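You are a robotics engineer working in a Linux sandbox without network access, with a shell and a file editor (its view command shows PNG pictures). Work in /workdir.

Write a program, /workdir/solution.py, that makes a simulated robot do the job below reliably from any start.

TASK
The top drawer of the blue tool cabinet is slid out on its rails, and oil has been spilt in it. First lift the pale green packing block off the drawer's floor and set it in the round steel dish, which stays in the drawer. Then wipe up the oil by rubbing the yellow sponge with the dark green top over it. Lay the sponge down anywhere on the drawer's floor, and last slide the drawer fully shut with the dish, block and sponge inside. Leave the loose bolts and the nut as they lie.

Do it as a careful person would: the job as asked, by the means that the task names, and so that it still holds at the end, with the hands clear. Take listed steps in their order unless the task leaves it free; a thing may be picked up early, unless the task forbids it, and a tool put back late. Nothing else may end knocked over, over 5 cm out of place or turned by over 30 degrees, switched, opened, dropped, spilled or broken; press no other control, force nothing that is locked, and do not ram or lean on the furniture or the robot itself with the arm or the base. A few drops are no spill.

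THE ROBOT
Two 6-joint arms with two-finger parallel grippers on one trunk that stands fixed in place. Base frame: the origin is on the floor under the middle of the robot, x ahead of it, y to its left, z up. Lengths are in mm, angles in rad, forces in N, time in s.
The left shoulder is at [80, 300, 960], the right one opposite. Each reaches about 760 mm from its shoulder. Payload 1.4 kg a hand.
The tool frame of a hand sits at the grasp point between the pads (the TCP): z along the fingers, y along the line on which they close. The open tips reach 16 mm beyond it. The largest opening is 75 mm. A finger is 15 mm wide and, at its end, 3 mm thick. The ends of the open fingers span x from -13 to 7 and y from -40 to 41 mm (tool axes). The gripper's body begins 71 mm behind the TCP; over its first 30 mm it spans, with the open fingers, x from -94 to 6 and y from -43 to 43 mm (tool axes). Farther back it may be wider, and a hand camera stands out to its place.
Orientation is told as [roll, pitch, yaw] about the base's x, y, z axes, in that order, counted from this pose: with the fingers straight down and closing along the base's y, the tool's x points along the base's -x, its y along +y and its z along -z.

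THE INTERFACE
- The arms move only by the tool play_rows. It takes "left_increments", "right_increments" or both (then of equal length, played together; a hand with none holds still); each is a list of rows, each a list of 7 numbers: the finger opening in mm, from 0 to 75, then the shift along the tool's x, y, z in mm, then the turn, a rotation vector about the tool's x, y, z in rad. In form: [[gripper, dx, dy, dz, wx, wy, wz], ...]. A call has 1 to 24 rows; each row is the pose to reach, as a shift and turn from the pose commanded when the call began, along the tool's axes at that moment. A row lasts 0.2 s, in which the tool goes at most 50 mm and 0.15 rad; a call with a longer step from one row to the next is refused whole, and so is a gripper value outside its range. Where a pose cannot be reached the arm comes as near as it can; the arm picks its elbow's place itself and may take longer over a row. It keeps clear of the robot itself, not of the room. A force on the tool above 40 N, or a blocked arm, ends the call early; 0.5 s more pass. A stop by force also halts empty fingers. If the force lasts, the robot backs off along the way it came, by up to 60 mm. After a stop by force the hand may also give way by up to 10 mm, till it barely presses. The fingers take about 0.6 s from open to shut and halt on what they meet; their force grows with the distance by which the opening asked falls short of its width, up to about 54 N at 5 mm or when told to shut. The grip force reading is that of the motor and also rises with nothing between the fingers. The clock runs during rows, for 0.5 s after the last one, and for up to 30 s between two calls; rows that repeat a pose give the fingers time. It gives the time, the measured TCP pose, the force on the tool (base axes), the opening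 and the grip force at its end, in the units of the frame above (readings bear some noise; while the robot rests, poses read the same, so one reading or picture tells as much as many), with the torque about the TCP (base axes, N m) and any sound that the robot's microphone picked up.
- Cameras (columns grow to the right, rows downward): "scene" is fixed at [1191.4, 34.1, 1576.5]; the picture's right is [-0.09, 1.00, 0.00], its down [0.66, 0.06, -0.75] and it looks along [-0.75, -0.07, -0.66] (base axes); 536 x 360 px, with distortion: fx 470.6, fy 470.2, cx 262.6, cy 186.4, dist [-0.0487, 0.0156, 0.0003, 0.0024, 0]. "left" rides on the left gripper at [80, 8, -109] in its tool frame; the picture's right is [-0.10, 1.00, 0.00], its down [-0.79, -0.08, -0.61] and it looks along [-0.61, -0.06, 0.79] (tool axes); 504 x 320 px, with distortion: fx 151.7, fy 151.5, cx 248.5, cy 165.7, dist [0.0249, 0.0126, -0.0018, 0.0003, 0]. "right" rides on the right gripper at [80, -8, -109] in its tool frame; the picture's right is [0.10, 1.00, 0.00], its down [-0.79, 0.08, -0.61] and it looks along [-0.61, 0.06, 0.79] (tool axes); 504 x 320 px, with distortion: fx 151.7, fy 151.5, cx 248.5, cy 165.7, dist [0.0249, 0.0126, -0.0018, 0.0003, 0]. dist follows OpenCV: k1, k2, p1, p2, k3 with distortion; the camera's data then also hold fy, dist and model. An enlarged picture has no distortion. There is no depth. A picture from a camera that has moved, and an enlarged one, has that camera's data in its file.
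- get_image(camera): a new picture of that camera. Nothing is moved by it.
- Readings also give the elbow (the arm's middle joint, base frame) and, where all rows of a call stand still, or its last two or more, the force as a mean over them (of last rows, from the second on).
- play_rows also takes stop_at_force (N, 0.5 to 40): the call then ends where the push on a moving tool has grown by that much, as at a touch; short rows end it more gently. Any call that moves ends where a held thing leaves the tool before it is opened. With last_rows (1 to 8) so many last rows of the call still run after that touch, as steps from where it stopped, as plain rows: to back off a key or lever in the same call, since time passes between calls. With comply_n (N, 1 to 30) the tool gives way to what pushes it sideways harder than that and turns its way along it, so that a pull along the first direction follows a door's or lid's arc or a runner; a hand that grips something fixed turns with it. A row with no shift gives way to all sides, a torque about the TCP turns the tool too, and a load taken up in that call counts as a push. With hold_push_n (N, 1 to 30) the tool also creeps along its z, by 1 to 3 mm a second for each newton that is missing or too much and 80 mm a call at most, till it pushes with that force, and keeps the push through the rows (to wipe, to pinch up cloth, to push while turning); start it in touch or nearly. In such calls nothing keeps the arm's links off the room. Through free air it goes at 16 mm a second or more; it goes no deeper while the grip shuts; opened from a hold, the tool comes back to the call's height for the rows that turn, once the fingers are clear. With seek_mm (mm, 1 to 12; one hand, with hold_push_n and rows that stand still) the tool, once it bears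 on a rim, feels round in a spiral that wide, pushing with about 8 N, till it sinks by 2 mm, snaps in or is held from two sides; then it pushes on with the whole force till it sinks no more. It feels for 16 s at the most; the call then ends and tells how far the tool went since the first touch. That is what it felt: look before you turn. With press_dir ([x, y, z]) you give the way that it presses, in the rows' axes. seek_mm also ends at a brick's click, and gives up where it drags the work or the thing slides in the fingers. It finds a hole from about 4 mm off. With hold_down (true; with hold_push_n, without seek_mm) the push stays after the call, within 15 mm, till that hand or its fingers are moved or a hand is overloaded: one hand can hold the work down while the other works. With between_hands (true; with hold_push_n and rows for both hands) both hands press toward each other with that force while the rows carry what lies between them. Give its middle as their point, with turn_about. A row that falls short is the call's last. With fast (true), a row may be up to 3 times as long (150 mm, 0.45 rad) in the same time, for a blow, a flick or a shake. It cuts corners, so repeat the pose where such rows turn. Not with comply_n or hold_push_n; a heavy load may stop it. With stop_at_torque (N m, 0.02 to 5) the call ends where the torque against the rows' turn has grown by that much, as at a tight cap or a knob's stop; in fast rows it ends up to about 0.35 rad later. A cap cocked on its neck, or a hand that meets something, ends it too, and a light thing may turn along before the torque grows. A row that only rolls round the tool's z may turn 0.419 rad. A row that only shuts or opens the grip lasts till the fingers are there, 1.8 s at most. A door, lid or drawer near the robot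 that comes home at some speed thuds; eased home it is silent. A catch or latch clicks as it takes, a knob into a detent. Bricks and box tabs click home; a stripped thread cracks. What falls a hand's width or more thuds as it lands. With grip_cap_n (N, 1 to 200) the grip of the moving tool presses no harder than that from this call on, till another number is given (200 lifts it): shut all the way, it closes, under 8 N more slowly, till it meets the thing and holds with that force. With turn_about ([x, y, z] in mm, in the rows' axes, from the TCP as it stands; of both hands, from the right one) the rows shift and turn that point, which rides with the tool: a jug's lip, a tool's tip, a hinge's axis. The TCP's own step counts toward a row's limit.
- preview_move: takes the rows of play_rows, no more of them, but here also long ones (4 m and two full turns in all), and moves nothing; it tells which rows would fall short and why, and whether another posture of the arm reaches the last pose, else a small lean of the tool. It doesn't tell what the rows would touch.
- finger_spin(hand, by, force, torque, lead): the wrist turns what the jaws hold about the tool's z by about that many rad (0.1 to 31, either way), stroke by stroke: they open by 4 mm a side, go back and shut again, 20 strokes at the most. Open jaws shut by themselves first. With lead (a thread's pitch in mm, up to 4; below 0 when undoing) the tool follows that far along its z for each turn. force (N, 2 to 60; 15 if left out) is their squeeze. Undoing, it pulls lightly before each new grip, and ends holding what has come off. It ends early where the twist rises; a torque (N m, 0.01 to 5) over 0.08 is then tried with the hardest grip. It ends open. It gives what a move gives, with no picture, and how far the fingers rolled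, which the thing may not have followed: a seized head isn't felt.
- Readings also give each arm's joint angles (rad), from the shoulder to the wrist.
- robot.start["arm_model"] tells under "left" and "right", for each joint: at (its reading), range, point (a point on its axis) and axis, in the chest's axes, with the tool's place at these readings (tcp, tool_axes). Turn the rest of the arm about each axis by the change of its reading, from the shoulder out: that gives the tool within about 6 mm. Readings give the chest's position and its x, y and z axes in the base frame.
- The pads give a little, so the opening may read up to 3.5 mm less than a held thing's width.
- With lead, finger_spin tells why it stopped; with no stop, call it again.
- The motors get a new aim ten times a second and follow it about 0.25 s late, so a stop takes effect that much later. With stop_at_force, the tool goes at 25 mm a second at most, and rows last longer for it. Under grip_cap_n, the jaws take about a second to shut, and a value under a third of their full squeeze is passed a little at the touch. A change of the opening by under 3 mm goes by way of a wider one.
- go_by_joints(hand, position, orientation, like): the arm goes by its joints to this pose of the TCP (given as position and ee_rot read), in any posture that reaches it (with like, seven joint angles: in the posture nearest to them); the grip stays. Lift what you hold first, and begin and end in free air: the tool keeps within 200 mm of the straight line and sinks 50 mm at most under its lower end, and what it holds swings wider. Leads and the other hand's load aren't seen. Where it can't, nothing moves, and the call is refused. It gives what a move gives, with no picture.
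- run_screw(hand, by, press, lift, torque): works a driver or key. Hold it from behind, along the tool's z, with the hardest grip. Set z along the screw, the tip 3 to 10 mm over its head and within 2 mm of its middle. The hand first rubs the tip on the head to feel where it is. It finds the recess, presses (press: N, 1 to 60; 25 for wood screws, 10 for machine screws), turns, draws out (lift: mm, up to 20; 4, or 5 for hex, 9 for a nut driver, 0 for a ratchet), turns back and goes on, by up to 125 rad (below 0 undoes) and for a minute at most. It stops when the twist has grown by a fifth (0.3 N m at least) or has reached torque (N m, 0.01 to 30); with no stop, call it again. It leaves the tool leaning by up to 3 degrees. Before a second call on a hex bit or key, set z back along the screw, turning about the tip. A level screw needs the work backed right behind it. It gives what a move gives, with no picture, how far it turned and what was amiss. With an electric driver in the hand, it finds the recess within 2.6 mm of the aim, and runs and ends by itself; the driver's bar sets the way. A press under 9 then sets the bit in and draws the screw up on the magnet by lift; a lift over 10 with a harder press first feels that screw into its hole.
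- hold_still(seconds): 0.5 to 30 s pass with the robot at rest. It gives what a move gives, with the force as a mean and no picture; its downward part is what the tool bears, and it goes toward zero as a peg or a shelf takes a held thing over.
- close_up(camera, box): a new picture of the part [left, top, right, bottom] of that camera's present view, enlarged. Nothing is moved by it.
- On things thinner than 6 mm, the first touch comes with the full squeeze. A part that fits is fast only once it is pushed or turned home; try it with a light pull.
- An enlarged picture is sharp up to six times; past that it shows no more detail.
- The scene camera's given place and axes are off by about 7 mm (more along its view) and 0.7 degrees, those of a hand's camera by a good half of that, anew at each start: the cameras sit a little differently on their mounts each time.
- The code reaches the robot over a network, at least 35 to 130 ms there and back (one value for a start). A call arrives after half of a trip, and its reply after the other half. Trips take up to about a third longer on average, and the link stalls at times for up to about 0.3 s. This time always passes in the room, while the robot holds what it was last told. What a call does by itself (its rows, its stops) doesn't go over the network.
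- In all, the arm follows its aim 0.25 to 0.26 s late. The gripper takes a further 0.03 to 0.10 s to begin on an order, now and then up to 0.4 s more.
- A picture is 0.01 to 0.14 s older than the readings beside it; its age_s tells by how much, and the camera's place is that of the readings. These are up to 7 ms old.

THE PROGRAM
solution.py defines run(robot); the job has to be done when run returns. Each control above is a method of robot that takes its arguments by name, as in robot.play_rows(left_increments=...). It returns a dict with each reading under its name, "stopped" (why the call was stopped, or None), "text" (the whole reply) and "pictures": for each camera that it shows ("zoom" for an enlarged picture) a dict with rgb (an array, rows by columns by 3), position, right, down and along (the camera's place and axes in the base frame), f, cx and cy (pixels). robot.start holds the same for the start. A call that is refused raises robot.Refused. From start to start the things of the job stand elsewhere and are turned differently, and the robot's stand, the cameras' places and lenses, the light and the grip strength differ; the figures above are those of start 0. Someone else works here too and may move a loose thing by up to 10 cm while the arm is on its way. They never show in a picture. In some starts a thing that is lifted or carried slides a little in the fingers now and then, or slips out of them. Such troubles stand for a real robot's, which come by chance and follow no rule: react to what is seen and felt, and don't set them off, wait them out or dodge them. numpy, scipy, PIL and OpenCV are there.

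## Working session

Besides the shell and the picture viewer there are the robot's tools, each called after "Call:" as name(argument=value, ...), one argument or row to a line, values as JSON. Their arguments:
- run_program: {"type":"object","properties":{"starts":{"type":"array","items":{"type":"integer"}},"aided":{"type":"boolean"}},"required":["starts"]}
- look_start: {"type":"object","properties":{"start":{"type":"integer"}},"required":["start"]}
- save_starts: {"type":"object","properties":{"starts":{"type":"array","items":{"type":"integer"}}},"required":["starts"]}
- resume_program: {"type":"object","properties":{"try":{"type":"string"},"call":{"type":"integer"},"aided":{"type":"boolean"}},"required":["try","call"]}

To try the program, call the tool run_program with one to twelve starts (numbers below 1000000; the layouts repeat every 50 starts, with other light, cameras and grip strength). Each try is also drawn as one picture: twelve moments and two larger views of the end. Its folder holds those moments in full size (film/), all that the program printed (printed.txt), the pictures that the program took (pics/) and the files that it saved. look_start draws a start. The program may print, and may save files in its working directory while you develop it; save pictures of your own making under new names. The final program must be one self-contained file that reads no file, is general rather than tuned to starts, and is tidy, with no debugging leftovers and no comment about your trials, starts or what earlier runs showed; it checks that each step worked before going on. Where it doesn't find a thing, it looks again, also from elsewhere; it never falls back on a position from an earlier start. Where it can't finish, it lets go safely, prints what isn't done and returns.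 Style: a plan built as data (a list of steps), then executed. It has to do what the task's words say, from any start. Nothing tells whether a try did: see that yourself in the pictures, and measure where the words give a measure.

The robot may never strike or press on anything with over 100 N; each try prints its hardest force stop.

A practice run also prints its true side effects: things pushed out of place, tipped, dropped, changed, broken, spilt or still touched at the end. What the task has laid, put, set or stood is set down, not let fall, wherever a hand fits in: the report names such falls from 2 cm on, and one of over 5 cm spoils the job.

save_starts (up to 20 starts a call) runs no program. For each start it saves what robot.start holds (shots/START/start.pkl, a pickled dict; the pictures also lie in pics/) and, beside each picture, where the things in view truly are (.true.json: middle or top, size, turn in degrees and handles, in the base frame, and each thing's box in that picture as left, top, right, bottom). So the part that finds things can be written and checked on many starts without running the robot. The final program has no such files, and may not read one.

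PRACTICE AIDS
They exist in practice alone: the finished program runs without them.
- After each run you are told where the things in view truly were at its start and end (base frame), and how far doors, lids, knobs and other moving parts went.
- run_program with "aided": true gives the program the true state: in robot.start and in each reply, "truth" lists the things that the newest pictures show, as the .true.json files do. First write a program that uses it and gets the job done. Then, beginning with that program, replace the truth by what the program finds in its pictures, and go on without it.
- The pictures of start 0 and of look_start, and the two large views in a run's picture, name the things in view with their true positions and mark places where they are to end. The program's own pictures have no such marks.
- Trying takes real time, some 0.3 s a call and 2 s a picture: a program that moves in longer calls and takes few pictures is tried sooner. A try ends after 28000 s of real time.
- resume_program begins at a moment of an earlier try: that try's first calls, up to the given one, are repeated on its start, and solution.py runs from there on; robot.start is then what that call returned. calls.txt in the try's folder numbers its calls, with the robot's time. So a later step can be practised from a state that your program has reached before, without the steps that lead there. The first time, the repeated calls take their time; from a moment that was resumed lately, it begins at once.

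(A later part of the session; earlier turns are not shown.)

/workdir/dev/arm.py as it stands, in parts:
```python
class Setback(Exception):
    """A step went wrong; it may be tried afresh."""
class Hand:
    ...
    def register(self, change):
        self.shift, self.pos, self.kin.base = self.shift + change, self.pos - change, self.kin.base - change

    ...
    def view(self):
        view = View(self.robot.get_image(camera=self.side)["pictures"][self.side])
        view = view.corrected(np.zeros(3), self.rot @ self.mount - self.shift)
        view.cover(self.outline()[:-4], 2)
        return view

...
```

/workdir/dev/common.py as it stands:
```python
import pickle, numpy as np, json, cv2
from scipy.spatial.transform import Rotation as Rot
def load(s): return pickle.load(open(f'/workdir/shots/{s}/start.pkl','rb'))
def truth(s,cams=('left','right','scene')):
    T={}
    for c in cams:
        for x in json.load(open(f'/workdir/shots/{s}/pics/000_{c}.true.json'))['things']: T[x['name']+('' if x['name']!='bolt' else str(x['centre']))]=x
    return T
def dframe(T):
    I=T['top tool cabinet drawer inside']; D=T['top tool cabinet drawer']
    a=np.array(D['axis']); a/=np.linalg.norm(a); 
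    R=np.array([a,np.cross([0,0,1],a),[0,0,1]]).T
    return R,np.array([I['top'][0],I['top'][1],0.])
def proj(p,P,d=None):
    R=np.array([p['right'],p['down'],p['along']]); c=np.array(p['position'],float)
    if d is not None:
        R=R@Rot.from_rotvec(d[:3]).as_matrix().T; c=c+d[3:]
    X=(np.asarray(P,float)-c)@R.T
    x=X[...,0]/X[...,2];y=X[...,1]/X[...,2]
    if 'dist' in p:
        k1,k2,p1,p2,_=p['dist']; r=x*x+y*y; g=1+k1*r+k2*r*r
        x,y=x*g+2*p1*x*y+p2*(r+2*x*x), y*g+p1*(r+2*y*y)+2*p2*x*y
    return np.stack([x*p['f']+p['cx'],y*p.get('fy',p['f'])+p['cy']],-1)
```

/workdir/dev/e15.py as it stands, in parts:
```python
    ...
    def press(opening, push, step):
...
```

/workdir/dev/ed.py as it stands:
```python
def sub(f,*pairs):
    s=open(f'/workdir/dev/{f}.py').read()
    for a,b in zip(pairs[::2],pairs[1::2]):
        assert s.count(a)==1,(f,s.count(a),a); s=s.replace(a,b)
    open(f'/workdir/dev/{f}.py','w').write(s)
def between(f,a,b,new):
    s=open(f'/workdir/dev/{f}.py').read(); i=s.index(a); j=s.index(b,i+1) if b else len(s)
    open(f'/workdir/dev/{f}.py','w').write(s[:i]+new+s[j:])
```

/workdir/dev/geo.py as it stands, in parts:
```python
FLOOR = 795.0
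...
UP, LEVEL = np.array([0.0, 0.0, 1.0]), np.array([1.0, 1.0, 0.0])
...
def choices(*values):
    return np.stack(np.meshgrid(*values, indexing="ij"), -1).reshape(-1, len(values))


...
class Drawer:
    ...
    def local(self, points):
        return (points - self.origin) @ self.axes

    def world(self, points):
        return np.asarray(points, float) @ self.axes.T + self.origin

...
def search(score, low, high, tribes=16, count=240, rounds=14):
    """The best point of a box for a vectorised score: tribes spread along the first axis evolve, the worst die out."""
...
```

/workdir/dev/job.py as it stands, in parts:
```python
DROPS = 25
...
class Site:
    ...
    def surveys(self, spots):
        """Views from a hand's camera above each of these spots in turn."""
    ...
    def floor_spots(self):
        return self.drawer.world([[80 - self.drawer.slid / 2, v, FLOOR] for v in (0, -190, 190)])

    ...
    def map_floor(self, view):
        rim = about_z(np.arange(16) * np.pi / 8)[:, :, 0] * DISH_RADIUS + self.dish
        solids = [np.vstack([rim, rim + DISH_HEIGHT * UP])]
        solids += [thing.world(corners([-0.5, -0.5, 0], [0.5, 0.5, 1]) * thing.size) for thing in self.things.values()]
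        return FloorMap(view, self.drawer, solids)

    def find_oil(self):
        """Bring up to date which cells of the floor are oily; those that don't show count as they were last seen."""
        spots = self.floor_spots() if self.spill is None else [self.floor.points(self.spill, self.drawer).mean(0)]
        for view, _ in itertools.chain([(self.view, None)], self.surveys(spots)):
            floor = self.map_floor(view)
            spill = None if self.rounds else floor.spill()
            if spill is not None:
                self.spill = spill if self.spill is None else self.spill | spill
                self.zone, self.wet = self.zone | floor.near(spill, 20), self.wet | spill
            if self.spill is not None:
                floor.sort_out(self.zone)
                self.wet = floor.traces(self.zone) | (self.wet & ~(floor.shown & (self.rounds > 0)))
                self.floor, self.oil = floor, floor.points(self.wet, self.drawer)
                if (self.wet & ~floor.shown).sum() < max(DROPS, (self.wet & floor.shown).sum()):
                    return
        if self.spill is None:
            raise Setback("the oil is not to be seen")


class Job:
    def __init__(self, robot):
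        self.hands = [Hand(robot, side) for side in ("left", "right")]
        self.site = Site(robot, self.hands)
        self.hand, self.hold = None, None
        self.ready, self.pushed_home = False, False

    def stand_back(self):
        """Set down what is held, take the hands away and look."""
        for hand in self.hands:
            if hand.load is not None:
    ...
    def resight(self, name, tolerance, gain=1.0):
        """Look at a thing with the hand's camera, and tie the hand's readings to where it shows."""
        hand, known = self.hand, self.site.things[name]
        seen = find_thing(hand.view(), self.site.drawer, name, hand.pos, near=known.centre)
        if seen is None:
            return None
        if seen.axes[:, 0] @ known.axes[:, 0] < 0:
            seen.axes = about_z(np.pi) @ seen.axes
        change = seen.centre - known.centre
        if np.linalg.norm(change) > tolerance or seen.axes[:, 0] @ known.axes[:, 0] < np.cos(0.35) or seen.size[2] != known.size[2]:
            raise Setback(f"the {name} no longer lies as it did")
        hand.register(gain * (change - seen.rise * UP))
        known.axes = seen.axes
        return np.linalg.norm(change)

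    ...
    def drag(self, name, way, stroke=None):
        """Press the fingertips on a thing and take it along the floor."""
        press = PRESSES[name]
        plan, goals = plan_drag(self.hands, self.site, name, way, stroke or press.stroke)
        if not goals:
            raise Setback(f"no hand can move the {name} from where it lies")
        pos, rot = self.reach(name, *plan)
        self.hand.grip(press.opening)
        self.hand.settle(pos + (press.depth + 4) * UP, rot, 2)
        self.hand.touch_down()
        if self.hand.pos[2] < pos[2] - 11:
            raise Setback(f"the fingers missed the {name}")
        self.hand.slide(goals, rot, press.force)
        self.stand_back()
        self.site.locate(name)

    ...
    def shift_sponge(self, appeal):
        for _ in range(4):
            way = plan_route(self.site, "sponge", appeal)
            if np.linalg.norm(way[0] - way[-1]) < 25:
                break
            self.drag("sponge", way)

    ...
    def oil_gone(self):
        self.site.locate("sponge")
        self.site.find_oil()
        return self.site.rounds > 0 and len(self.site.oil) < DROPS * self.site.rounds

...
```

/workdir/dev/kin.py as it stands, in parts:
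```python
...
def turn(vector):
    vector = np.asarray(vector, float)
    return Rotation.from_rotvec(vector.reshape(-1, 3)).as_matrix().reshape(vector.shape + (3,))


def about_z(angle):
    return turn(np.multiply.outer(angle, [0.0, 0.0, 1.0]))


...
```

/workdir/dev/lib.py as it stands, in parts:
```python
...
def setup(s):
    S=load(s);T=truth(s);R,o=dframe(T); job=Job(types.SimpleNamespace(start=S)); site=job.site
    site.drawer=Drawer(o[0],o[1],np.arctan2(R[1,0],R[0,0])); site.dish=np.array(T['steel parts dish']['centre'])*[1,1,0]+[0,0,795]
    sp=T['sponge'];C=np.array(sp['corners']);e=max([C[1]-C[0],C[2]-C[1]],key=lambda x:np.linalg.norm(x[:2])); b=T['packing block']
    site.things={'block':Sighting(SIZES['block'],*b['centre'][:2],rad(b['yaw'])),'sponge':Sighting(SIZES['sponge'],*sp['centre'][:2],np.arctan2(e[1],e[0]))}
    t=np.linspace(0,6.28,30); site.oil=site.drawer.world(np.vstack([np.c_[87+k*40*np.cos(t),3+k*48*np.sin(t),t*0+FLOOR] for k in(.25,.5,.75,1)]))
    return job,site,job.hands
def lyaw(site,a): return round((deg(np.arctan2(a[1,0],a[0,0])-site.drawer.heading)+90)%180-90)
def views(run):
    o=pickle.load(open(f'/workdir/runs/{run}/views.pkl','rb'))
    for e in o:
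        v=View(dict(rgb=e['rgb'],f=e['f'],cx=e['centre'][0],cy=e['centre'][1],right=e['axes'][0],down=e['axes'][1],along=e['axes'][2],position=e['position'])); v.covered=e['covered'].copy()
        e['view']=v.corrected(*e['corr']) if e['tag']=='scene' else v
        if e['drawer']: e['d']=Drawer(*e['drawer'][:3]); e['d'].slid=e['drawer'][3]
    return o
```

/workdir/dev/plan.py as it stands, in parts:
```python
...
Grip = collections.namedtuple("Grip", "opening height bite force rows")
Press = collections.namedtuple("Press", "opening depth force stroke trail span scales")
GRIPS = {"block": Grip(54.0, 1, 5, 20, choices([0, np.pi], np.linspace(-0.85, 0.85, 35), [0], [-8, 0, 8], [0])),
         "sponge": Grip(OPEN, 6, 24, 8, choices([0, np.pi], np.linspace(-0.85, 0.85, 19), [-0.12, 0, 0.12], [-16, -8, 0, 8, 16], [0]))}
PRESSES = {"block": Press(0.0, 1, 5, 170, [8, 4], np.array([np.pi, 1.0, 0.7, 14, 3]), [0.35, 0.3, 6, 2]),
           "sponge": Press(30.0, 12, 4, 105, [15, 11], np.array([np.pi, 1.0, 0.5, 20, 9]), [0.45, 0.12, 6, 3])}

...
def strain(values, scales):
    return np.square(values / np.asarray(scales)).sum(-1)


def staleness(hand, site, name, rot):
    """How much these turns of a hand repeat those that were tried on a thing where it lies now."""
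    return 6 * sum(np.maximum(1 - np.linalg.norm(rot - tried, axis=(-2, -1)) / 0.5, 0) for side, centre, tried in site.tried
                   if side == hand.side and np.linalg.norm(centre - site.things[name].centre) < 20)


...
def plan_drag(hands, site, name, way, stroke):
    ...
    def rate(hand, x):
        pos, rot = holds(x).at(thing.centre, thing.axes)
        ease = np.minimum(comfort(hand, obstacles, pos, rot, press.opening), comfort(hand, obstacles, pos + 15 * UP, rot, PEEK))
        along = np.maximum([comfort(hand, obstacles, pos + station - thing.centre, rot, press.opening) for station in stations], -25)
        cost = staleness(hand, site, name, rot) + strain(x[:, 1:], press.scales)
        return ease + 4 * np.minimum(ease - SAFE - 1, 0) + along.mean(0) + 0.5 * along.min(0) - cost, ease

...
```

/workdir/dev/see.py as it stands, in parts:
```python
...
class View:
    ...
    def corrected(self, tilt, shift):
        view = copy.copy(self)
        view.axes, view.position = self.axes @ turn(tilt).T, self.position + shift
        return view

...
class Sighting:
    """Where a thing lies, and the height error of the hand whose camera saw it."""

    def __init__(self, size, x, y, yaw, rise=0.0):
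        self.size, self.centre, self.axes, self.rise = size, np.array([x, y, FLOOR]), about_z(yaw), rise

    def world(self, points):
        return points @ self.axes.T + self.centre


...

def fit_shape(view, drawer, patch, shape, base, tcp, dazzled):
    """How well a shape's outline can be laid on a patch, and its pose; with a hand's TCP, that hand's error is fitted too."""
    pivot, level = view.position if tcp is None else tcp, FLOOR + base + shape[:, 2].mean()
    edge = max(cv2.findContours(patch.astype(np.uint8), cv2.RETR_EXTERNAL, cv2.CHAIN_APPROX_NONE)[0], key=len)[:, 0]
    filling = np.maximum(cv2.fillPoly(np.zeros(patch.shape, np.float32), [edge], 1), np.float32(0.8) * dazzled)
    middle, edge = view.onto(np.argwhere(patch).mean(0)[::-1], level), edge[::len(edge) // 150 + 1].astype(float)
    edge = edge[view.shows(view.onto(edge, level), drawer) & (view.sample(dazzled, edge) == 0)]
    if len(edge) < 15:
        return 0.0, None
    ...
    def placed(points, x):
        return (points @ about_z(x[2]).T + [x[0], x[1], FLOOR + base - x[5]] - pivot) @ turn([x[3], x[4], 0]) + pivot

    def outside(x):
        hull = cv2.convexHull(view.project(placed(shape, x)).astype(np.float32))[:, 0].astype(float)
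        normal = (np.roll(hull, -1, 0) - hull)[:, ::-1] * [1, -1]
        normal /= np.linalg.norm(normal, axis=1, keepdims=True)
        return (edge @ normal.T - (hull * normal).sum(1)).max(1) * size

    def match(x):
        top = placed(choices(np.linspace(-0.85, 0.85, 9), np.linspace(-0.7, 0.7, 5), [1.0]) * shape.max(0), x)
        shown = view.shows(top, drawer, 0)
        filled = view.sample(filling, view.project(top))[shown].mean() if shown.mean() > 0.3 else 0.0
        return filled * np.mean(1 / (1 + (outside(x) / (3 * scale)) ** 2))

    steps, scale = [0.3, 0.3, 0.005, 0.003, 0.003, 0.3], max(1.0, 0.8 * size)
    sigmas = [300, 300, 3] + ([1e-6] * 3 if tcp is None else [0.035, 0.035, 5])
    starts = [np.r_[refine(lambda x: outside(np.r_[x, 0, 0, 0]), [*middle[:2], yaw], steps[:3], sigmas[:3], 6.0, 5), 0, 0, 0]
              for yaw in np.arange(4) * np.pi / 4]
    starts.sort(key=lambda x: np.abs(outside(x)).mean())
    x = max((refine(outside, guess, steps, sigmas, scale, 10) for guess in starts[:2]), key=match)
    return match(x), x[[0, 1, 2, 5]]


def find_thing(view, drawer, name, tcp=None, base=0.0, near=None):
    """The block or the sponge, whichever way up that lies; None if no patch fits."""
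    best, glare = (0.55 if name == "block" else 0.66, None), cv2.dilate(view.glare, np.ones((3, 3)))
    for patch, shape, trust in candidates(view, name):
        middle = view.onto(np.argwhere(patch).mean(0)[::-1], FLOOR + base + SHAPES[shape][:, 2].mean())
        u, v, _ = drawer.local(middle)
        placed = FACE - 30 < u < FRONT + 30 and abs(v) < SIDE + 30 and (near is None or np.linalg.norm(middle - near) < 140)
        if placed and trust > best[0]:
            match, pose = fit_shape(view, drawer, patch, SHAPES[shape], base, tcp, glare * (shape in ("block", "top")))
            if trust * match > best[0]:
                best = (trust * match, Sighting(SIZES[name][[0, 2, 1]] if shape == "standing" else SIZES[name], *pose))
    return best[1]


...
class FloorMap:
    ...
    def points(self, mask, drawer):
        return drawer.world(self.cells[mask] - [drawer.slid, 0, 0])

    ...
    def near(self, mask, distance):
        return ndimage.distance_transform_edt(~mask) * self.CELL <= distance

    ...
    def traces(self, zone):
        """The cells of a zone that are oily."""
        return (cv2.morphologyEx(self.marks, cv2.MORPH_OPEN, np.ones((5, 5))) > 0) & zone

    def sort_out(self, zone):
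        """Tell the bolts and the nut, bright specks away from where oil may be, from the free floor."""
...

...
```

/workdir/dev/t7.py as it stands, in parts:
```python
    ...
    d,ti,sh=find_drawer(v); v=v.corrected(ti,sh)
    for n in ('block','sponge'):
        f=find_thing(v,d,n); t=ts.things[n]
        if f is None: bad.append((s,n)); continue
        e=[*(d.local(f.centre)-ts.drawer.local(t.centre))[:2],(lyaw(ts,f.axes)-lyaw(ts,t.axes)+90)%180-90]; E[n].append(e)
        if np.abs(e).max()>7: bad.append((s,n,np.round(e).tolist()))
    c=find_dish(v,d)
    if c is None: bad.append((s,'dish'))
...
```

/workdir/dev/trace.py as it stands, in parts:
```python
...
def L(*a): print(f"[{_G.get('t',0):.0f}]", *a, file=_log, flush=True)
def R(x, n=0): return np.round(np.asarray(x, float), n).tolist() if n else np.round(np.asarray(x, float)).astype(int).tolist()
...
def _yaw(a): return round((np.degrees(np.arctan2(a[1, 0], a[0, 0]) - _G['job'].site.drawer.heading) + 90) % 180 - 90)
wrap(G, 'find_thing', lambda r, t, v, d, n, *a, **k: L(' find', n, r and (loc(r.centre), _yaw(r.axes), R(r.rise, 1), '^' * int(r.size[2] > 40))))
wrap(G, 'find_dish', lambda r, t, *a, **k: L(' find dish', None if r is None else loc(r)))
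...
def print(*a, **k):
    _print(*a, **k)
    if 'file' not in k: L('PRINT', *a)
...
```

```bash
cd /workdir/dev; mkdir -p old/v5; cp kin.py geo.py see.py arm.py plan.py job.py old/v5/; cat > z2.py <<'E'
from lib import *
import re,glob,json
src=open('see.py').read()
fs=src[src.index('def fit_shape'):src.index('def find_thing')]
V={'rise':fs,'none':fs.replace('[0.035, 0.035, 5]','[0.035, 0.035, 1e-6]'),
   'swell':fs.replace(' - x[5]] - pivot','] - pivot').replace('.max(1) * size','.max(1) * size - x[5]').replace('[0.035, 0.035, 5]','[0.035, 0.035, 2]')}
res={}
for f in sorted(glob.glob('../runs/0[23][73]_*/log.txt')):
    run=f.split('/')[2]; o=views(run); sh={'left':np.zeros(3),'right':np.zeros(3)}; L=open(f).read().split('\n'); grp=0
    for i,l in enumerate(L):
        m=re.search(r'register (\w+) \[.*\] (\[.*\])',l)
        if m: sh[m[1]]=np.array(json.loads(m[2]))
        if ' scene' in l: grp+=1
        m=re.search(r'view (\d+) (left|right)',l); n=re.search(r'find (block|sponge) \(',L[i+1]) if m else None
        if n:
            e=o[int(m[1])]; s=sh[m[2]]; v=e['view'].corrected(np.zeros(3),s*UP); known=e['things'][n[1]][0]
            for k,code in V.items():
                exec(code); r=find_thing(v,e['d'],n[1],e['pos']+s*UP,near=known)
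                res.setdefault((n[1],k),{}).setdefault((run,grp),[]).append([np.nan]*3 if r is None else [*(r.centre+s-known)[:2],r.rise])
for key,g in sorted(res.items()):
    first=np.array([np.subtract(a[0],a[-1]) for a in g.values() if len(a)>1]); rest=np.array([np.subtract(a[1],a[-1]) for a in g.values() if len(a)>2]); last=np.array([a[-1] for a in g.values()])
    n=lambda a:np.round(np.nanpercentile(np.linalg.norm(a[:,:2],axis=1),[50,90,100]),1)
    print(key,len(first),'first-last',n(first),'2nd-last',n(rest),'shift',n(last),'param',np.nanmean(last[:,2]).round(1),np.nanstd(last[:,2]).round(1),'nan',np.isnan(last[:,0]).sum())
E
OMP_NUM_THREADS=1 python z2.py
```

```text
Traceback (most recent call last):
  File "/workdir/dev/z2.py", line 9, in <module>
    run=f.split('/')[2]; o=views(run); sh={'left':np.zeros(3),'right':np.zeros(3)}; L=open(f).read().split('\n'); grp=0
                           ~~~~~^^^^^
  File "/workdir/dev/lib.py", line 15, in views
    o=pickle.load(open(f'/workdir/runs/{run}/views.pkl','rb'))
                  ~~~~^^^^^^^^^^^^^^^^^^^^^^^^^^^^^^^^^^^^^^^
FileNotFoundError: [Errno 2] No such file or directory: '/workdir/runs/023_start4/views.pkl'
```

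```bash
cd /workdir/dev; sed -i "s#glob.glob('../runs/0\[23\]\[73\]_\*/log.txt')#glob.glob('../runs/027_*/log.txt')+glob.glob('../runs/033_*/log.txt')#" z2.py; OMP_NUM_THREADS=1 python z2.py
```

```text
('block', 'none') 38 first-last [ 2.9  6.7 12.1] 2nd-last [2.1 5.6 9.9] shift [13.9 21.1 25.2] param -8.7 5.4 nan 0
('block', 'rise') 38 first-last [ 2.9  6.7 12.1] 2nd-last [2.1 5.6 9.9] shift [13.9 21.1 25.2] param -8.7 5.4 nan 0
('block', 'swell') 38 first-last [ 2.9  6.7 12.1] 2nd-last [2.1 5.6 9.9] shift [13.9 21.1 25.2] param -8.7 5.4 nan 0
('sponge', 'none') 26 first-last [2.4 4.3 5.4] 2nd-last [1.3 2.7 2.8] shift [15.9 26.6 31.7] param -2.1 10.7 nan 2
('sponge', 'rise') 26 first-last [2.4 4.3 5.4] 2nd-last [1.3 2.7 2.8] shift [15.9 26.6 31.7] param -2.1 10.7 nan 2
('sponge', 'swell') 26 first-last [2.4 4.3 5.4] 2nd-last [1.3 2.7 2.8] shift [15.9 26.6 31.7] param -2.1 10.7 nan 2
```

```bash
cd /workdir/dev; sed -i "s#exec(code); r=#exec(code,find_thing.__globals__); r=#" z2.py; OMP_NUM_THREADS=1 python z2.py
```

```text
('block', 'none') 38 first-last [ 3.8  7.9 11.5] 2nd-last [1.4 4.  8.9] shift [12.5 24.9 33.7] param -0.0 0.0 nan 0
('block', 'rise') 38 first-last [ 2.9  6.7 12.1] 2nd-last [2.1 5.6 9.9] shift [13.9 21.1 25.2] param -8.7 5.4 nan 0
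('block', 'swell') 38 first-last [ 2.9  7.7 16. ] 2nd-last [1.6 4.  9.4] shift [12.1 25.5 36.5] param 1.4 0.7 nan 0
('sponge', 'none') 26 first-last [ 4.2 18.  27.6] 2nd-last [1.1 2.4 2.9] shift [17.6 33.6 42.7] param -0.0 0.0 nan 12
('sponge', 'rise') 26 first-last [2.4 4.3 5.4] 2nd-last [1.3 2.7 2.8] shift [15.9 26.6 31.7] param -2.1 10.7 nan 2
('sponge', 'swell') 26 first-last [ 3.6 13.1 21.3] 2nd-last [1.3 2.8 3.8] shift [16.2 40.7 52.6] param 1.1 3.1 nan 6
```

```bash
cd /workdir/dev; python - <<'E'
s=open('z2.py').read()
i=s.index("V={");j=s.index("res={}")
s=s[:i]+'''al=fs.replace(' - x[5]] - pivot) @ turn([x[3], x[4], 0]) + pivot','] - pivot) @ turn([x[3], x[4], 0]) + pivot + x[5] * view.axes[2]')
V={'rise':fs,'along8':al.replace('0.035, 5]','0.035, 8]'),'along12':al.replace('0.035, 5]','0.035, 12]'),'along8t':al.replace('[0.035, 0.035, 5]','[0.02, 0.02, 8]')}
'''+s[j:]+'''
for n in ('block','sponge'):
    by={}
    for (run,g),a in res[(n,'along8')].items(): by.setdefault(run,[]).append(int(np.nan_to_num(a[-1][2])))
    print(n,by)
'''
open('z2.py','w').write(s)
E
OMP_NUM_THREADS=1 python z2.py
```

```text
('block', 'along12') 38 first-last [ 3.3  7.1 15.8] 2nd-last [ 1.8  6.6 13. ] shift [15.6 34.1 52.3] param -14.7 8.4 nan 0
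('block', 'along8') 38 first-last [ 3.   8.7 12.8] 2nd-last [1.6 5.4 8.6] shift [14.9 33.5 49. ] param -13.0 8.1 nan 0
('block', 'along8t') 38 first-last [ 3.6  8.  13.7] 2nd-last [ 2.3  6.2 10.5] shift [15.9 33.7 53.2] param -14.4 7.2 nan 0
('block', 'rise') 38 first-last [ 2.9  6.7 12.1] 2nd-last [2.1 5.6 9.9] shift [13.9 21.1 25.2] param -8.7 5.4 nan 0
('sponge', 'along12') 26 first-last [ 5.7 17.9 28.5] 2nd-last [ 1.7 20.6 34.3] shift [28.4 44.2 58. ] param -0.3 35.0 nan 6
('sponge', 'along8') 26 first-last [ 4.6 16.4 16.8] 2nd-last [1.8 4.2 5.6] shift [24.  37.1 46.2] param -2.9 23.5 nan 9
('sponge', 'along8t') 26 first-last [ 5.2 14.6 16.4] 2nd-last [0.2 1.4 1.7] shift [23.8 38.2 46.2] param -2.2 22.7 nan 10
('sponge', 'rise') 26 first-last [2.4 4.3 5.4] 2nd-last [1.3 2.7 2.8] shift [15.9 26.6 31.7] param -2.1 10.7 nan 2
block {'027_start0': [-20, -30, -22], '027_start12': [-5, 0], '027_start26': [-7, -5, -14, -10, -18, -23, -19, -15, -23, -19, -16, -22, -13, -19, -14], '027_start39': [-13, -6], '033_start0': [-23, -23], '033_start10': [-12, -11, -8], '033_start26': [-8, -7, -3, -7, -10, -14, -10, -2, -10, 13], '033_start39': [-13, -7]}
sponge {'027_start0': [45, -2, 0, 0], '027_start12': [0, -23], '027_start39': [0, -5], '033_start0': [39, 4, 48, 0, 0, 0, 0, 0, 0, -12], '033_start10': [-1, 1, -21], '033_start26': [-12], '033_start39': [-13, -38, -21, -14, -21]}
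```

```bash
cd /workdir/dev; python - <<'E'
s=open('z2.py').read()
i=s.index("al=fs");j=s.index("res={}")
s=s[:i]+'''fs=fs.replace('return match(x), x[[0, 1, 2, 5]]','XS.append(x); return match(x), x[[0, 1, 2, 5]]'); XS=find_thing.__globals__['XS']=[]
V={'rise':fs,'t08r3':fs.replace('[0.035, 0.035, 5]','[0.08, 0.08, 3]'),'t08r1':fs.replace('[0.035, 0.035, 5]','[0.08, 0.08, 1]'),'t06r5':fs.replace('[0.035, 0.035, 5]','[0.06, 0.06, 5]')}
'''+s[j:s.index("for n in ('block','sponge'):")]+'''
for k in ('rise','t08r3'):
  for n in ('block','sponge'):
    by={}
    for (run,g),a in res[(n,k)].items(): by.setdefault(run[2:].replace('_start',':'),[]).append(int(np.nan_to_num(a[-1][2])))
    print(k,n,str(by).replace(' ',''))
'''
open('z2.py','w').write(s)
E
OMP_NUM_THREADS=1 python z2.py
```

```text
('block', 'rise') 38 first-last [ 2.9  6.7 12.1] 2nd-last [2.1 5.6 9.9] shift [13.9 21.1 25.2] param -8.7 5.4 nan 0
('block', 't06r5') 38 first-last [ 3.5  7.5 12.4] 2nd-last [1.9 5.8 8.5] shift [14.  21.1 25.8] param -8.5 5.4 nan 0
('block', 't08r1') 38 first-last [ 5.  11.3 14.4] 2nd-last [2.2 5.  7.7] shift [14.4 22.6 29.1] param -1.0 0.7 nan 0
('block', 't08r3') 38 first-last [ 4.5  9.9 13.6] 2nd-last [2.6 5.3 8.6] shift [13.9 21.  25.8] param -5.9 3.8 nan 0
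('sponge', 'rise') 26 first-last [2.4 4.3 5.4] 2nd-last [1.3 2.7 2.8] shift [15.9 26.6 31.7] param -2.1 10.7 nan 2
('sponge', 't06r5') 26 first-last [2.5 4.5 6.9] 2nd-last [1.6 2.7 2.9] shift [16.  26.2 32.4] param -1.9 10.5 nan 2
('sponge', 't08r1') 26 first-last [ 8.6 24.8 29. ] 2nd-last [0.7 8.  8.8] shift [15.  36.8 42.9] param -0.7 2.1 nan 6
('sponge', 't08r3') 26 first-last [ 2.7  5.  11. ] 2nd-last [1.6 4.3 6.1] shift [20.6 27.5 42.1] param -0.1 8.6 nan 2
rise block {'7:0':[-13,-13,-10],'7:12':[-1,0],'7:26':[-3,-3,-4,-3,-15,-18,-15,-15,-18,-15,-12,-17,-10,-13,-10],'7:39':[-6,-4],'3:0':[-14,-10],'3:10':[-10,-8,-4],'3:26':[-3,-6,-5,-5,-9,-12,-8,-3,-1,2],'3:39':[-7,-4]}
rise sponge {'7:0':[8,9,9,-13],'7:12':[0,-7],'7:39':[-17,-20],'3:0':[7,10,9,10,10,10,0,9,0,-11],'3:10':[-12,0,-2],'3:26':[-12],'3:39':[-14,-16,-6,-7,-5]}
t08r3 block {'7:0':[-10,-11,-7],'7:12':[-2,0],'7:26':[-1,-1,-4,0,-10,-11,-7,-9,-8,-8,-11,-7,-9,-11,-8],'7:39':[-6,-2],'3:0':[-12,-9],'3:10':[-8,-6,-3],'3:26':[0,-4,-3,-3,-5,-3,-2,-3,0,2],'3:39':[-6,-3]}
t08r3 sponge {'7:0':[8,9,9,-12],'7:12':[-1,-6],'7:39':[-7,-2],'3:0':[7,10,9,10,10,10,0,9,0,-6],'3:10':[-4,0,-2],'3:26':[-11],'3:39':[-11,-10,-6,-7,-5]}
```

```bash
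cd /workdir/dev; python - <<'E'
from ed import *
sub('see','''    """Where a thing lies, and the height error of the hand whose camera saw it."""

    def __init__(self, size, x, y, yaw, rise=0.0):
        self.size, self.centre, self.axes, self.rise = size, np.array([x, y, FLOOR]), about_z(yaw), rise''','''    """How a thing lies on the floor."""

    def __init__(self, size, x, y, yaw):
        self.size, self.centre, self.axes = size, np.array([x, y, FLOOR]), about_z(yaw)''',
 'return match(x), x[[0, 1, 2, 5]]','return match(x), x[:3]','[0.035, 0.035, 5]','[0.04, 0.04, 6]')
sub('job','hand.register(gain * (change - seen.rise * UP))','hand.register(gain * change)','pos[2] - 11:','pos[2] - 9:',
 'DROPS * self.site.rounds','DROPS * self.site.rounds ** 2','if np.linalg.norm(way[0] - way[-1]) < 25:','if np.linalg.norm(way[0] - way[-1]) < 40:')
sub('trace',"_yaw(r.axes), R(r.rise, 1), ","_yaw(r.axes), ")
between('job','    def find_oil(self):','\n\nclass Job','''    def find_oil(self):
        """Bring up to date which cells of the floor are oily; those that don't show count as they were last seen."""
        spots = self.floor_spots() if self.spill is None else [self.floor.points(self.spill, self.drawer).mean(0)]
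        for view, _ in itertools.chain([(self.view, None)], self.surveys(spots)):
            floor = self.map_floor(view)
            spill = None if self.rounds else floor.spill()
            if spill is not None and (self.spill is None or (spill & self.spill).sum() > spill.sum() / 3):
                self.spill = spill if self.spill is None else self.spill | spill
                self.zone, self.wet = self.zone | floor.near(spill, 20), self.wet | spill
            if self.spill is not None:
                floor.sort_out(self.zone)
                self.wet = floor.traces(self.zone) | (self.wet & ~(floor.shown & (self.rounds > 0)))
                self.floor, self.oil = floor, floor.points(self.wet, self.drawer)
                if not self.rounds or (self.wet & ~floor.shown).sum() < max(DROPS, (self.wet & floor.shown).sum()):
                    return
        if self.spill is None:
            raise Setback("the oil is not to be seen")
''')
sub('plan','"opening depth force stroke trail span scales"','"opening depth force stroke trail lean span scales"',
 'Press(0.0, 1, 5, 170, [8, 4], np.array([np.pi, 1.0, 0.7, 14, 3])','Press(0.0, 1, 5, 170, [8, 4], 0.58, np.array([np.pi, 0.8, 0.6, 14, 3])',
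 'Press(30.0, 12, 4, 105, [15, 11], np.array','Press(30.0, 12, 4, 105, [15, 11], 1.0, np.array',
 'cost = staleness(hand, site, name, rot) + strain(x[:, 1:], press.scales)','''cost = staleness(hand, site, name, rot) + strain(x[:, 1:], press.scales)
        cost += 250 * np.maximum(np.arccos(-rot[:, 2, 2]) - press.lean, 0)''')
E
export OMP_NUM_THREADS=1; (python f9.py block 'range(0,25)' > a.txt 2>&1 &); python f9.py block 'range(25,50)' > b.txt 2>&1; sleep 20; cat a.txt b.txt | sed -E 's/ (-?[0-9]+,-?[0-9]+ )+(-?[0-9]+,-?[0-9]+ dry)/ \2/g; s/ [0-9]+s$//; s/e15 //g'
```

```text
 0 148,-67 41 | l t26 r-18 28,-77 dry 28/4 = l t14 r0
 1 125,-63 64 = l t34 r0
 2 140,-69 -90 | l t33 r-6 110,-99 dry 7/7 = l t37 r0
 3 124,-74 -40 | l t19 r-0 44,-74 dry 0/0 = l t23 r0
 4 147,-61 47 | l e7 t23 r-9 5,-152 dry 24/16 = l e14 t20 r0
 5 139,-70 -90 | l t21 r-9 119,-100 dry 6/6 = l t11 r0
 6 126,-74 41 = l e8 t32 r0
 7 140,-69 -90 | l t12 r-8 120,-99 dry 7/7 = l t0 r0
 8 156,-62 -44 | l t23 r5 66,-92 dry 15/8 = l t6 r0
 9 144,-49 -58 | l t17 r-12 74,-99 dry -3/-3 = l t3 r0
10 147,-80 3 | l e9 t15 r3 66,-80 dry 22/14 | l t10 r9 16,-80 dry 14/13 = l t26 r0
11 140,-69 -90 | l t22 r-10 110,-99 dry 7/7 = l t11 r0
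12 145,-51 -32 | l t22 r-13 99,-91 dry -1/-1 | l t10 r-10 29,-81 dry 11/11 = l t23 r0
13 147,-75 -16 | l t18 r-16 57,-85 dry 13/12 = l t6 r0
14 148,-53 -77 | l t22 r-2 118,-93 dry 2/2 = r t0 r0
15 132,-55 -80 = r e13 t3 r0
16 139,-70 -90 | l t20 r1 119,-100 dry 6/6 = r t0 r0
17 148,-53 -77 | l t18 r-13 118,-93 dry 2/2 = l t3 r0
18 152,-78 -1 = l e12 t37 r0
19 122,-78 21 = l t29 r0
20 147,-61 9 = l t43 r0
21 157,-64 60 | l t25 r0 67,-104 dry 32/11 = l t11 r0
22 151,-69 83 | l t22 r4 111,-99 dry 18/15 = r t0 r0
23 139,-70 -90 | l t22 r-9 119,-100 dry 6/6 = l t11 r0
25 158,-63 84 | l t28 r-23 118,-93 dry 20/12 = l t14 r0
26 157,-71 36 | r e5 t33 r18 27,-81 dry 35/12 = l e14 t43 r0
27 148,-74 -29 | r e5 t38 r20 103,-94 dry 15/11 | l t33 r-16 1,41 dry 14/13 = l t40 r0
28 156,-58 88 | l e12 t31 r-20 116,-98 dry 15/14 = l t3 r0
29 153,-62 73 | l e14 t33 r-21 113,-82 dry 22/3 = l t17 r0
30 151,-71 55 | l t17 r-17 71,-101 dry 32/14 = l t0 r0
31 141,-87 11 = l e14 t34 r0
32 156,-64 29 | l t25 r3 106,-84 dry 26/20 = l t26 r0
33 139,-70 -90 | l t19 r2 119,-90 dry 6/6 = r t0 r0
34 136,-54 -46 | r t33 r16 -4,40 dry -6/-6 | r t7 r-6 46,110 dry 17/14 = l t40 r0
35 146,-52 24 NONE
36 123,-64 -18 | l t22 r-4 33,-84 dry -6/-6 = l e14 t23 r0
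37 140,-69 -90 | l t12 r-8 120,-89 dry 7/7 = l t3 r0
38 135,-67 -42 | l t21 r-8 45,-77 dry 3/3 = l t20 r0
39 135,-64 -30 | l t22 r-9 35,-74 dry -1/-1 = l t23 r0
40 122,-70 2 | l t29 r-3 -8,-40 dry 6/6 = r t37 r0
41 149,-66 -19 | l t25 r-19 29,-86 dry 9/9 = l t23 r0
42 127,-68 -3 = l e12 t26 r0
43 157,-75 19 = l e11 t46 r0
44 138,-56 20 = l t26 r0
45 129,-77 15 = l t34 r0
46 148,-60 80 | l t26 r-7 118,-100 dry 12/12 = l t11 r0
47 157,-62 -82 | l t20 r-20 117,-82 dry 14/5 = l t6 r0
48 152,-59 33 | l t24 r-20 32,-79 dry 21/11 = l t6 r0
49 152,-81 30 | l t23 r-20 102,-81 dry 39/14 = l t23 r0
```

```bash
cd /workdir/dev; cat > z3.py <<'E'
from lib import *
for s in range(50):
    T=truth(s); job,site,H=setup(s); C=site.drawer.local(np.array(T['sponge']['corners'])); t=site.things['sponge']
    cs=site.drawer.local(t.world(choices([-45,45],[-30,30],[0])))
    if cs[:,0].max()>192 or cs[:,1].max()>291: print(s,site.drawer.origin[:2].round(),round(deg(site.drawer.heading)),site.drawer.local(t.centre)[:2].round(),lyaw(site,t.axes),'umax',cs[cs[:,0].argmax(),:2].round(),'vmax',cs[cs[:,1].argmax(),:2].round(),'z',T['sponge']['centre'][2],T['sponge'].get('size'))
E
python z3.py; cat e15.py | head -60; ls ../runs | tr '\n' ' '
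```

```text
1 [577.  68.] -135 [159. 200.] 33 umax [213. 199.] vmax [181. 250.] z 811.0 None
9 [577.  68.] -135 [167. 201.] -74 umax [208. 166.] vmax [183. 252.] z 811.0 None
10 [606.  90.] 180 [ 75. 239.] 47 umax [128. 251.] vmax [ 84. 292.] z 811.0 None
12 [606.  90.] 180 [ 37. 242.] -63 umax [ 84. 216.] vmax [ 43. 296.] z 811.0 None
18 [577.  68.] -135 [127. 256.] 62 umax [175. 281.] vmax [122. 310.] z 812.0 None
27 [563. -11.] 135 [ 48. 242.] 51 umax [100. 258.] vmax [ 53. 296.] z 811.0 None
29 [606.  90.] 180 [ 96. 266.] 27 umax [150. 260.] vmax [122. 313.] z 811.0 None
37 [577.  68.] -135 [133. 255.] 55 umax [183. 274.] vmax [134. 309.] z 811.0 None
41 [577.  -3.] -135 [174. 223.] 72 umax [216. 257.] vmax [159. 276.] z 811.0 None
43 [577.  68.] -135 [132. 255.] 32 umax [186. 254.] vmax [154. 305.] z 811.0 None

def run(robot):
    job = Job(robot); job.get_ready(); site = job.site; site.look(); d = site.drawer
    def T():
        t = {t['name']: t for t in robot.get_image(camera=job.hand.side)['truth']}.get('sponge'); return np.array(t['centre']) @ d.axes if t else np.full(3, -999.)
    def direction():
        u, v, _ = d.local(site.things['sponge'].centre); goal = np.array([60, 20, 0]) if v > 130 else np.array([100, 230, 0]); w = goal - [u, v, 0]; return d.axes @ w / np.linalg.norm(w)
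    def press(opening, push, step):
        site.locate('sponge'); s = site.things['sponge']; w = direction(); back = -10 * w @ s.axes
        holds = lambda x: Hold.of(np.c_[x, np.tile(back[:2], (len(x), 1))], opening, 17, 2)
        def rate(hand, x):
            ob = site.obstacles('sponge'); e = np.min([comfort(hand, ob, *holds(x).at(s.centre + k * w, s.axes), 45) for k in (0, 50, 100)], 0)
            return e - strain(x[:, 1:], [0.5, 0.3 if opening < 5 else 0.1]), e
        span = np.array([np.pi, 1.0, 0.5]); hand, x, e = best_of(job.hands[1:], rate, -span, span)
        pos, rot = job.reach('sponge', hand, holds(x)[0], max(e, 4)); hand.grip(opening); out = []
        hand.settle(pos + 18 * UP, rot, 2); hand.touch_down(); hand.play([hand.pos] * 8, push=push); rel = T() - hand.pos @ d.axes; p0 = hand.pos.copy()
        try:
          for k in range(8):
            hand.line(hand.pos + 20 * w, rot, step=step + 0.01, push=push); t = T(); slip = (hand.pos @ d.axes + rel - t)[:2] @ (w @ d.axes)[:2]; gone = (hand.pos - p0) @ w
            out.append(f'{gone:.0f}:{slip:.0f}/{hand.pos[2] - p0[2]:.0f}')
            if gone > 95 or abs(slip) > 22: break
        except Setback as e: out.append('BLOCK')
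        hand.line(hand.pos - 30 * hand.rot[:, 2] + 20 * UP, step=5); job.stand_back(); print(opening, push, step, R(w @ d.axes, 1)[:2], ang(rot), *out)
    def shove(length):
        site.locate('sponge'); s = site.things['sponge']; w = direction(); lw = w @ s.axes; back = -lw * (np.abs(lw) @ SIZES['sponge'] / 2 + 16)
        holds = lambda x: Hold.of(np.c_[x, np.tile(back[:2], (len(x), 1))], 0.0, 8, 22)
        def rate(hand, x):
            ob = site.obstacles('sponge'); e = np.min([comfort(hand, ob, *holds(x).at(s.centre + k * w, s.axes), 0.0) for k in (0, 50, 100)], 0)
            return e - strain(x[:, 1:], [0.5, 0.2]) - 10 * (1 - np.abs(holds(x).axes[:, :, 1] @ lw)), e
        span = np.array([np.pi, 1.0, 0.5]); hand, x, e = best_of(job.hands[1:], rate, -span, span); c0, y0 = s.centre, _yaw(s.axes)
        pos, rot = job.reach('sponge', hand, holds(x)[0], max(e, 4)); hand.grip(0.0); hand.line(pos + 8 * UP, rot, step=5); hand.settle(pos, rot, 2); zs = []
        for k in (1, 2, 3): hand.line(pos + (length + 12) * k / 3 * w, rot, step=4); zs.append(round(hand.pos[2] - pos[2]))
        hand.line(hand.pos - 15 * w, step=5); job.stand_back(); site.locate('sponge'); s = site.things['sponge']; m = s.centre - c0
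        print('shove', loc(c0)[:2], R(w @ d.axes, 1)[:2], f'e{e:.0f}', ang(rot), 'az', _yaw(rot[:, [2, 1, 0]]), 'moved', R([m @ w, np.cross(w, m)[2]]), 'yaw', y0, _yaw(s.axes), zs)
    v = d.local(site.things['sponge'].centre)
    acts = [(shove, (80,))] * 8 if v[0] < 100 else [(press, a) for a in [(30., 6, 4), (30., 6, 4), (0., 6, 4), (0., 6, 4), (30., 10, 4), (30., 10, 4), (30., 3, 4), (30., 3, 4), (30., 6, 2), (30., 6, 2)]]
    for f, a in acts:
        try: f(*a)
        except Setback as e: print(str(e)[:60]); job.stand_back()
002_start1 005_start24 006_start1 006_start18 006_start29 006_start37 006_start41 006_start9 007_start15 008_start12 008_start17 008_start18 008_start21 008_start26 008_start4 009_start1 009_start18 009_start4 009_start9 010_start1 010_start18 010_start33 010_start7 011_start2 012_start2 013_start1 013_start18 013_start31 013_start41 013_start9 014_start1 014_start18 015_start18 015_start41 016_start1 016_start18 017_start15 018_start12 018_start17 018_start24 018_start4 019_start21 019_start33 020_start21 020_start33 021_start0 021_start12 021_start17 021_start24 021_start39 021_start8 022_start10 022_start12 022_start26 022_start27 022_start35 022_start39 022_start4 022_start40 023_start4 023_start40 024_start27 024_start39 025_start17 025_start24 026_start24 026_start26 027_start0 027_start12 027_start26 027_start39 028_start12 029_start12 030_start12 031_start20 031_start22 031_start39 032_start0 032_start10 032_start26 032_start39 033_start0 033_start10 033_start26 033_start39 
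```

```bash
cd /workdir/runs; for r in 013_start9 013_start41 014_start1 014_start18 015_start18 015_start41 016_start1 016_start18; do echo "== $r $(ls $r/pics | wc -l)"; cut -c1-170 $r/printed.txt | tail -7; done; ls 015_start18/pics | head -30 | tr '\n' ' '
```

```text
== 013_start9 18
mover [0. 0.]
  down hand [-1. -0.  0.] sponge [0. 0. 0.] 0 74.9 0.0 [11.5  6.9 -1.2] 375.0
  shut hand [ 5. -3. -2.] sponge [2. 4. 1.] -4 21.6 5.0 [ 0.9  2.1 -0.1] 374.9
   gap (np.float64(24.262813105907174), np.float64(-0.7821151406833877))
  drag hand [ -2. -10.   3.] sponge [1. 2. 2.] -5 19.0 3.9 [ 2.5  0.8 -1.1] 374.9
  drag hand [ -2. -13.   2.] sponge [-1.  1.  2.] -2 17.4 3.9 [-3.5 -3.2  0.7] 374.9
  up hand [-12. -17.  21.] sponge [0. 0. 0.] -1 69.7 0.1 [-1.3  0.1 -0.5] 374.8
== 013_start41 18
  down hand [ 0.  0. -1.] sponge [0. 0. 0.] 0 75.1 0.1 [4.7 1.7 0.1] 375.0
  shut hand [-4.  2.  0.] sponge [ 1. -1.  0.] -3 28.1 5.2 [ 0.2 -0.2  0.5] 375.0
   gap (np.float64(23.730014386635492), np.float64(-0.6422473339526604))
  drag hand [-10. -12.   6.] sponge [ 1. -6.  2.] 1 19.4 5.7 [ 4.6 -2.9  0.1] 375.0
    stopped in row 3 (right hand): the held thing left the to
  drag hand [-22. -29.  12.] sponge [0. 0. 0.] 0 0.0 0.1 [-2.6 -1.9  1.6] 375.0
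  up hand [-19. -30.  14.] sponge [0. 0. 0.] 0 70.4 0.0 [ 0.3  0.7 -0.4] 375.0
== 014_start1 18
mover [0. 0.]
  shut 25 [0, -1, 0] hand [ 2. -0.  3.] sponge [-1.  5.  1.] -7 8.8 26.2 [-0.6  0.1  0.3] 374.9
  pull hand [ 1. -8.  5.] sponge [-1.  1.  1.] -5 8.8 26.6 [6.7 1.1 0.9] 374.9
  pull hand [  5. -22.   1.] sponge [-1. -6.  1.] 3 8.8 26.3 [-1.1 -4.3  1.7] 374.9
  pull hand [  8. -35.   0.] sponge [ -1. -13.   1.] 9 7.9 21.5 [10.3  0.8  0.5] 374.8
  pull hand [ 11. -48.   2.] sponge [ -0. -21.   2.] 15 7.2 23.1 [10.1 -1.7 -0.8] 373.8
{'name': 'sponge', 'centre': [591.0, -171.0, 813.0], 'corners': [[613.0, -121.0, 806.0], [560.0, -121.0, 824.0], [565.0, -231.0, 824.0], [629.0, -211.0, 800.0]], 'top_z':
== 014_start18 28
  pull hand [  7. -39.   5.] sponge [  2. -12.   5.] 0 6.1 28.2 [14.6 -5.2 -2.6] 375.0
  shut 25 [0, 0, 1] hand [-3. -1.  5.] sponge [-3.  0.  0.] -9 14.4 20.7 [-7.3 -3.   2.8] 375.0
  pull hand [ 0. -2.  7.] sponge [0. 0. 1.] -7 13.7 23.2 [-7.6 -3.2  0.8] 375.0
  pull hand [ 6. -1. 17.] sponge [ 5. -1.  6.] -1 13.7 22.7 [-11.9  -4.8  -1.2] 375.0
  pull hand [ 4.  1. 32.] sponge [ 5.  1. 12.] 0 13.3 22.8 [ 6.9  1.9 -0.7] 375.0
  pull hand [ 6.  3. 54.] sponge [ 3.  3. 22.] 1 11.4 21.4 [10.6  2.2 -1.1] 375.0
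{'name': 'sponge', 'centre': [668.0, -207.0, 834.0], 'corners': [[666.0, -154.0, 831.0], [631.0, -174.0, 851.0], [659.0, -260.0, 836.0], [711.0, -238.0, 823.0]], 'top_z':
== 015_start18 60
  pull hand [ 1.  3. 74.] sponge [-3.  8. 39.] -13 2.3 55.2 [17.9  3.7 -8.1] 374.9
  pull hand [ 1.  2. 92.] sponge [-3.  8. 49.] -12 2.3 54.4 [  8.4  -4.2 -12.6] 374.9
  pull hand [  2.  -0. 119.] sponge [-4.  8. 63.] -8 2.3 55.1 [ 24.2  -0.2 -15.4] 374.8
    stopped in row 6 (right hand): the force on the tool pass
  pull hand [  5.   4. 111.] sponge [-1. 10. 60.] -9 2.3 55.1 [ -3.6  -8.7 -19. ] 374.9
[[704.0, -171.0, 900.0], [645.0, -177.0, 906.0], [656.0, -256.0, 858.0], [711.0, -238.0, 834.0]]
{'name': 'sponge', 'centre': [668.0, -203.0, 816.0], 'corners': [[685.0, -151.0, 822.0], [625.0, -170.0, 805.0], [651.0, -255.0, 810.0], [712.0, -236.0, 825.0]], 'top_z':
== 015_start41 48
  pull hand [-2. -3. 82.] sponge [-6. -4. 29.] 2 2.2 59.9 [ -7.7 -13.4 -23.4] 359.7
    stopped in row 9 (right hand): the force on the tool pass
  pull hand [-4. -2. 84.] sponge [-11.  -4.  30.] 2 2.2 60.3 [ -3.7 -10.4 -21.2] 354.8
    stopped in row 8 (right hand): the force on the tool pass
  pull hand [-5. -1. 90.] sponge [-11.  -4.  32.] 2 2.2 59.7 [  4.1  -8.  -24.1] 354.6
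[[604.0, -224.0, 877.0], [575.0, -250.0, 842.0], [619.0, -329.0, 814.0], [668.0, -283.0, 834.0]]
{'name': 'sponge', 'centre': [626.0, -270.0, 812.0], 'corners': [[629.0, -216.0, 824.0], [576.0, -246.0, 801.0], [619.0, -329.0, 814.0], [675.0, -293.0, 823.0]], 'top_z':
== 016_start1 42
0 0 60 0.0 hand [164. 155. 839.] A,B [[221.0, 203.0, 29.0], [177.0, 251.0, 28.0]] 8.1 [ 1.  1. -9.] 375.0
-40 0 60 0.0 hand [134. 209. 889.] A,B [[221.0, 203.0, 29.0], [199.0, 260.0, 19.0]] 7.8 [-12.  -0.   3.] 364.4
30 -10 80 0.0 hand [136. 209. 890.] A,B [[221.0, 203.0, 29.0], [199.0, 260.0, 19.0]] 7.8 [-6. -2. -0.] 364.4
0 25 5 0.0 hand [112. 184. 853.] A,B [[221.0, 203.0, 29.0], [192.0, 257.0, 26.0]] 7.7 [-10.   0.   4.] 364.3
-60 20 5 12.0 hand [114. 237. 841.] A,B [[205.0, 194.0, 17.0], [201.0, 259.0, 26.0]] 7.8 [-11.  -6.   5.] 363.7
0 35 5 0.0 hand [112. 220. 839.] A,B [[221.0, 203.0, 29.0], [201.0, 259.0, 26.0]] 7.7 [-8. -2.  3.] 363.6
[[221.0, 203.0, 29.0], [201.0, 259.0, 26.0], [121.0, 267.0, 17.0], [119.0, 206.0, 5.0]]
== 016_start18 42
0 0 60 0.0 hand [127. 219. 866.] A,B [[124.0, 311.0, 30.0], [181.0, 296.0, 32.0]] 6.8 [ 5. -2. -5.] 357.3
-40 0 60 0.0 hand [ 65. 240. 879.] A,B [[136.0, 310.0, 32.0], [60.0, 274.0, 56.0]] 6.8 [ 5. -3. -3.] 357.3
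30 -10 80 0.0 hand [144. 233. 898.] A,B [[125.0, 311.0, 32.0], [184.0, 298.0, 29.0]] 6.8 [ 3. -3. -8.] 358.5
0 25 5 0.0 hand [117. 204. 854.] A,B [[126.0, 310.0, 31.0], [182.0, 288.0, 33.0]] 6.1 [-9.  4.  0.] 358.9
-60 20 5 0.0 hand [ 30. 259. 864.] A,B [[139.0, 304.0, 25.0], [40.0, 300.0, 26.0]] 3.8 [-1. -3. 13.] 359.0
0 35 5 0.0 hand [ 81. 199. 822.] A,B [[124.0, 310.0, 31.0], [167.0, 265.0, 27.0]] 3.4 [3. 1. 3.] 358.9
[[124.0, 310.0, 31.0], [173.0, 274.0, 28.0], [67.0, 243.0, 13.0], [111.0, 204.0, 9.0]]
000_left.json 000_left.png 000_right.json 000_right.png 000_scene.json 000_scene.png 014_right.json 014_right.png 024_right.json 024_right.png 027_right.json 027_right.png 028_scene.json 028_scene.png 030_right.json 030_right.png 031_scene.json 031_scene.png 033_right.json 033_right.png 034_scene.json 034_scene.png 039_right.json 039_right.png 040_scene.json 040_scene.png 060_right.json 060_right.png 061_scene.json 061_scene.png 
```

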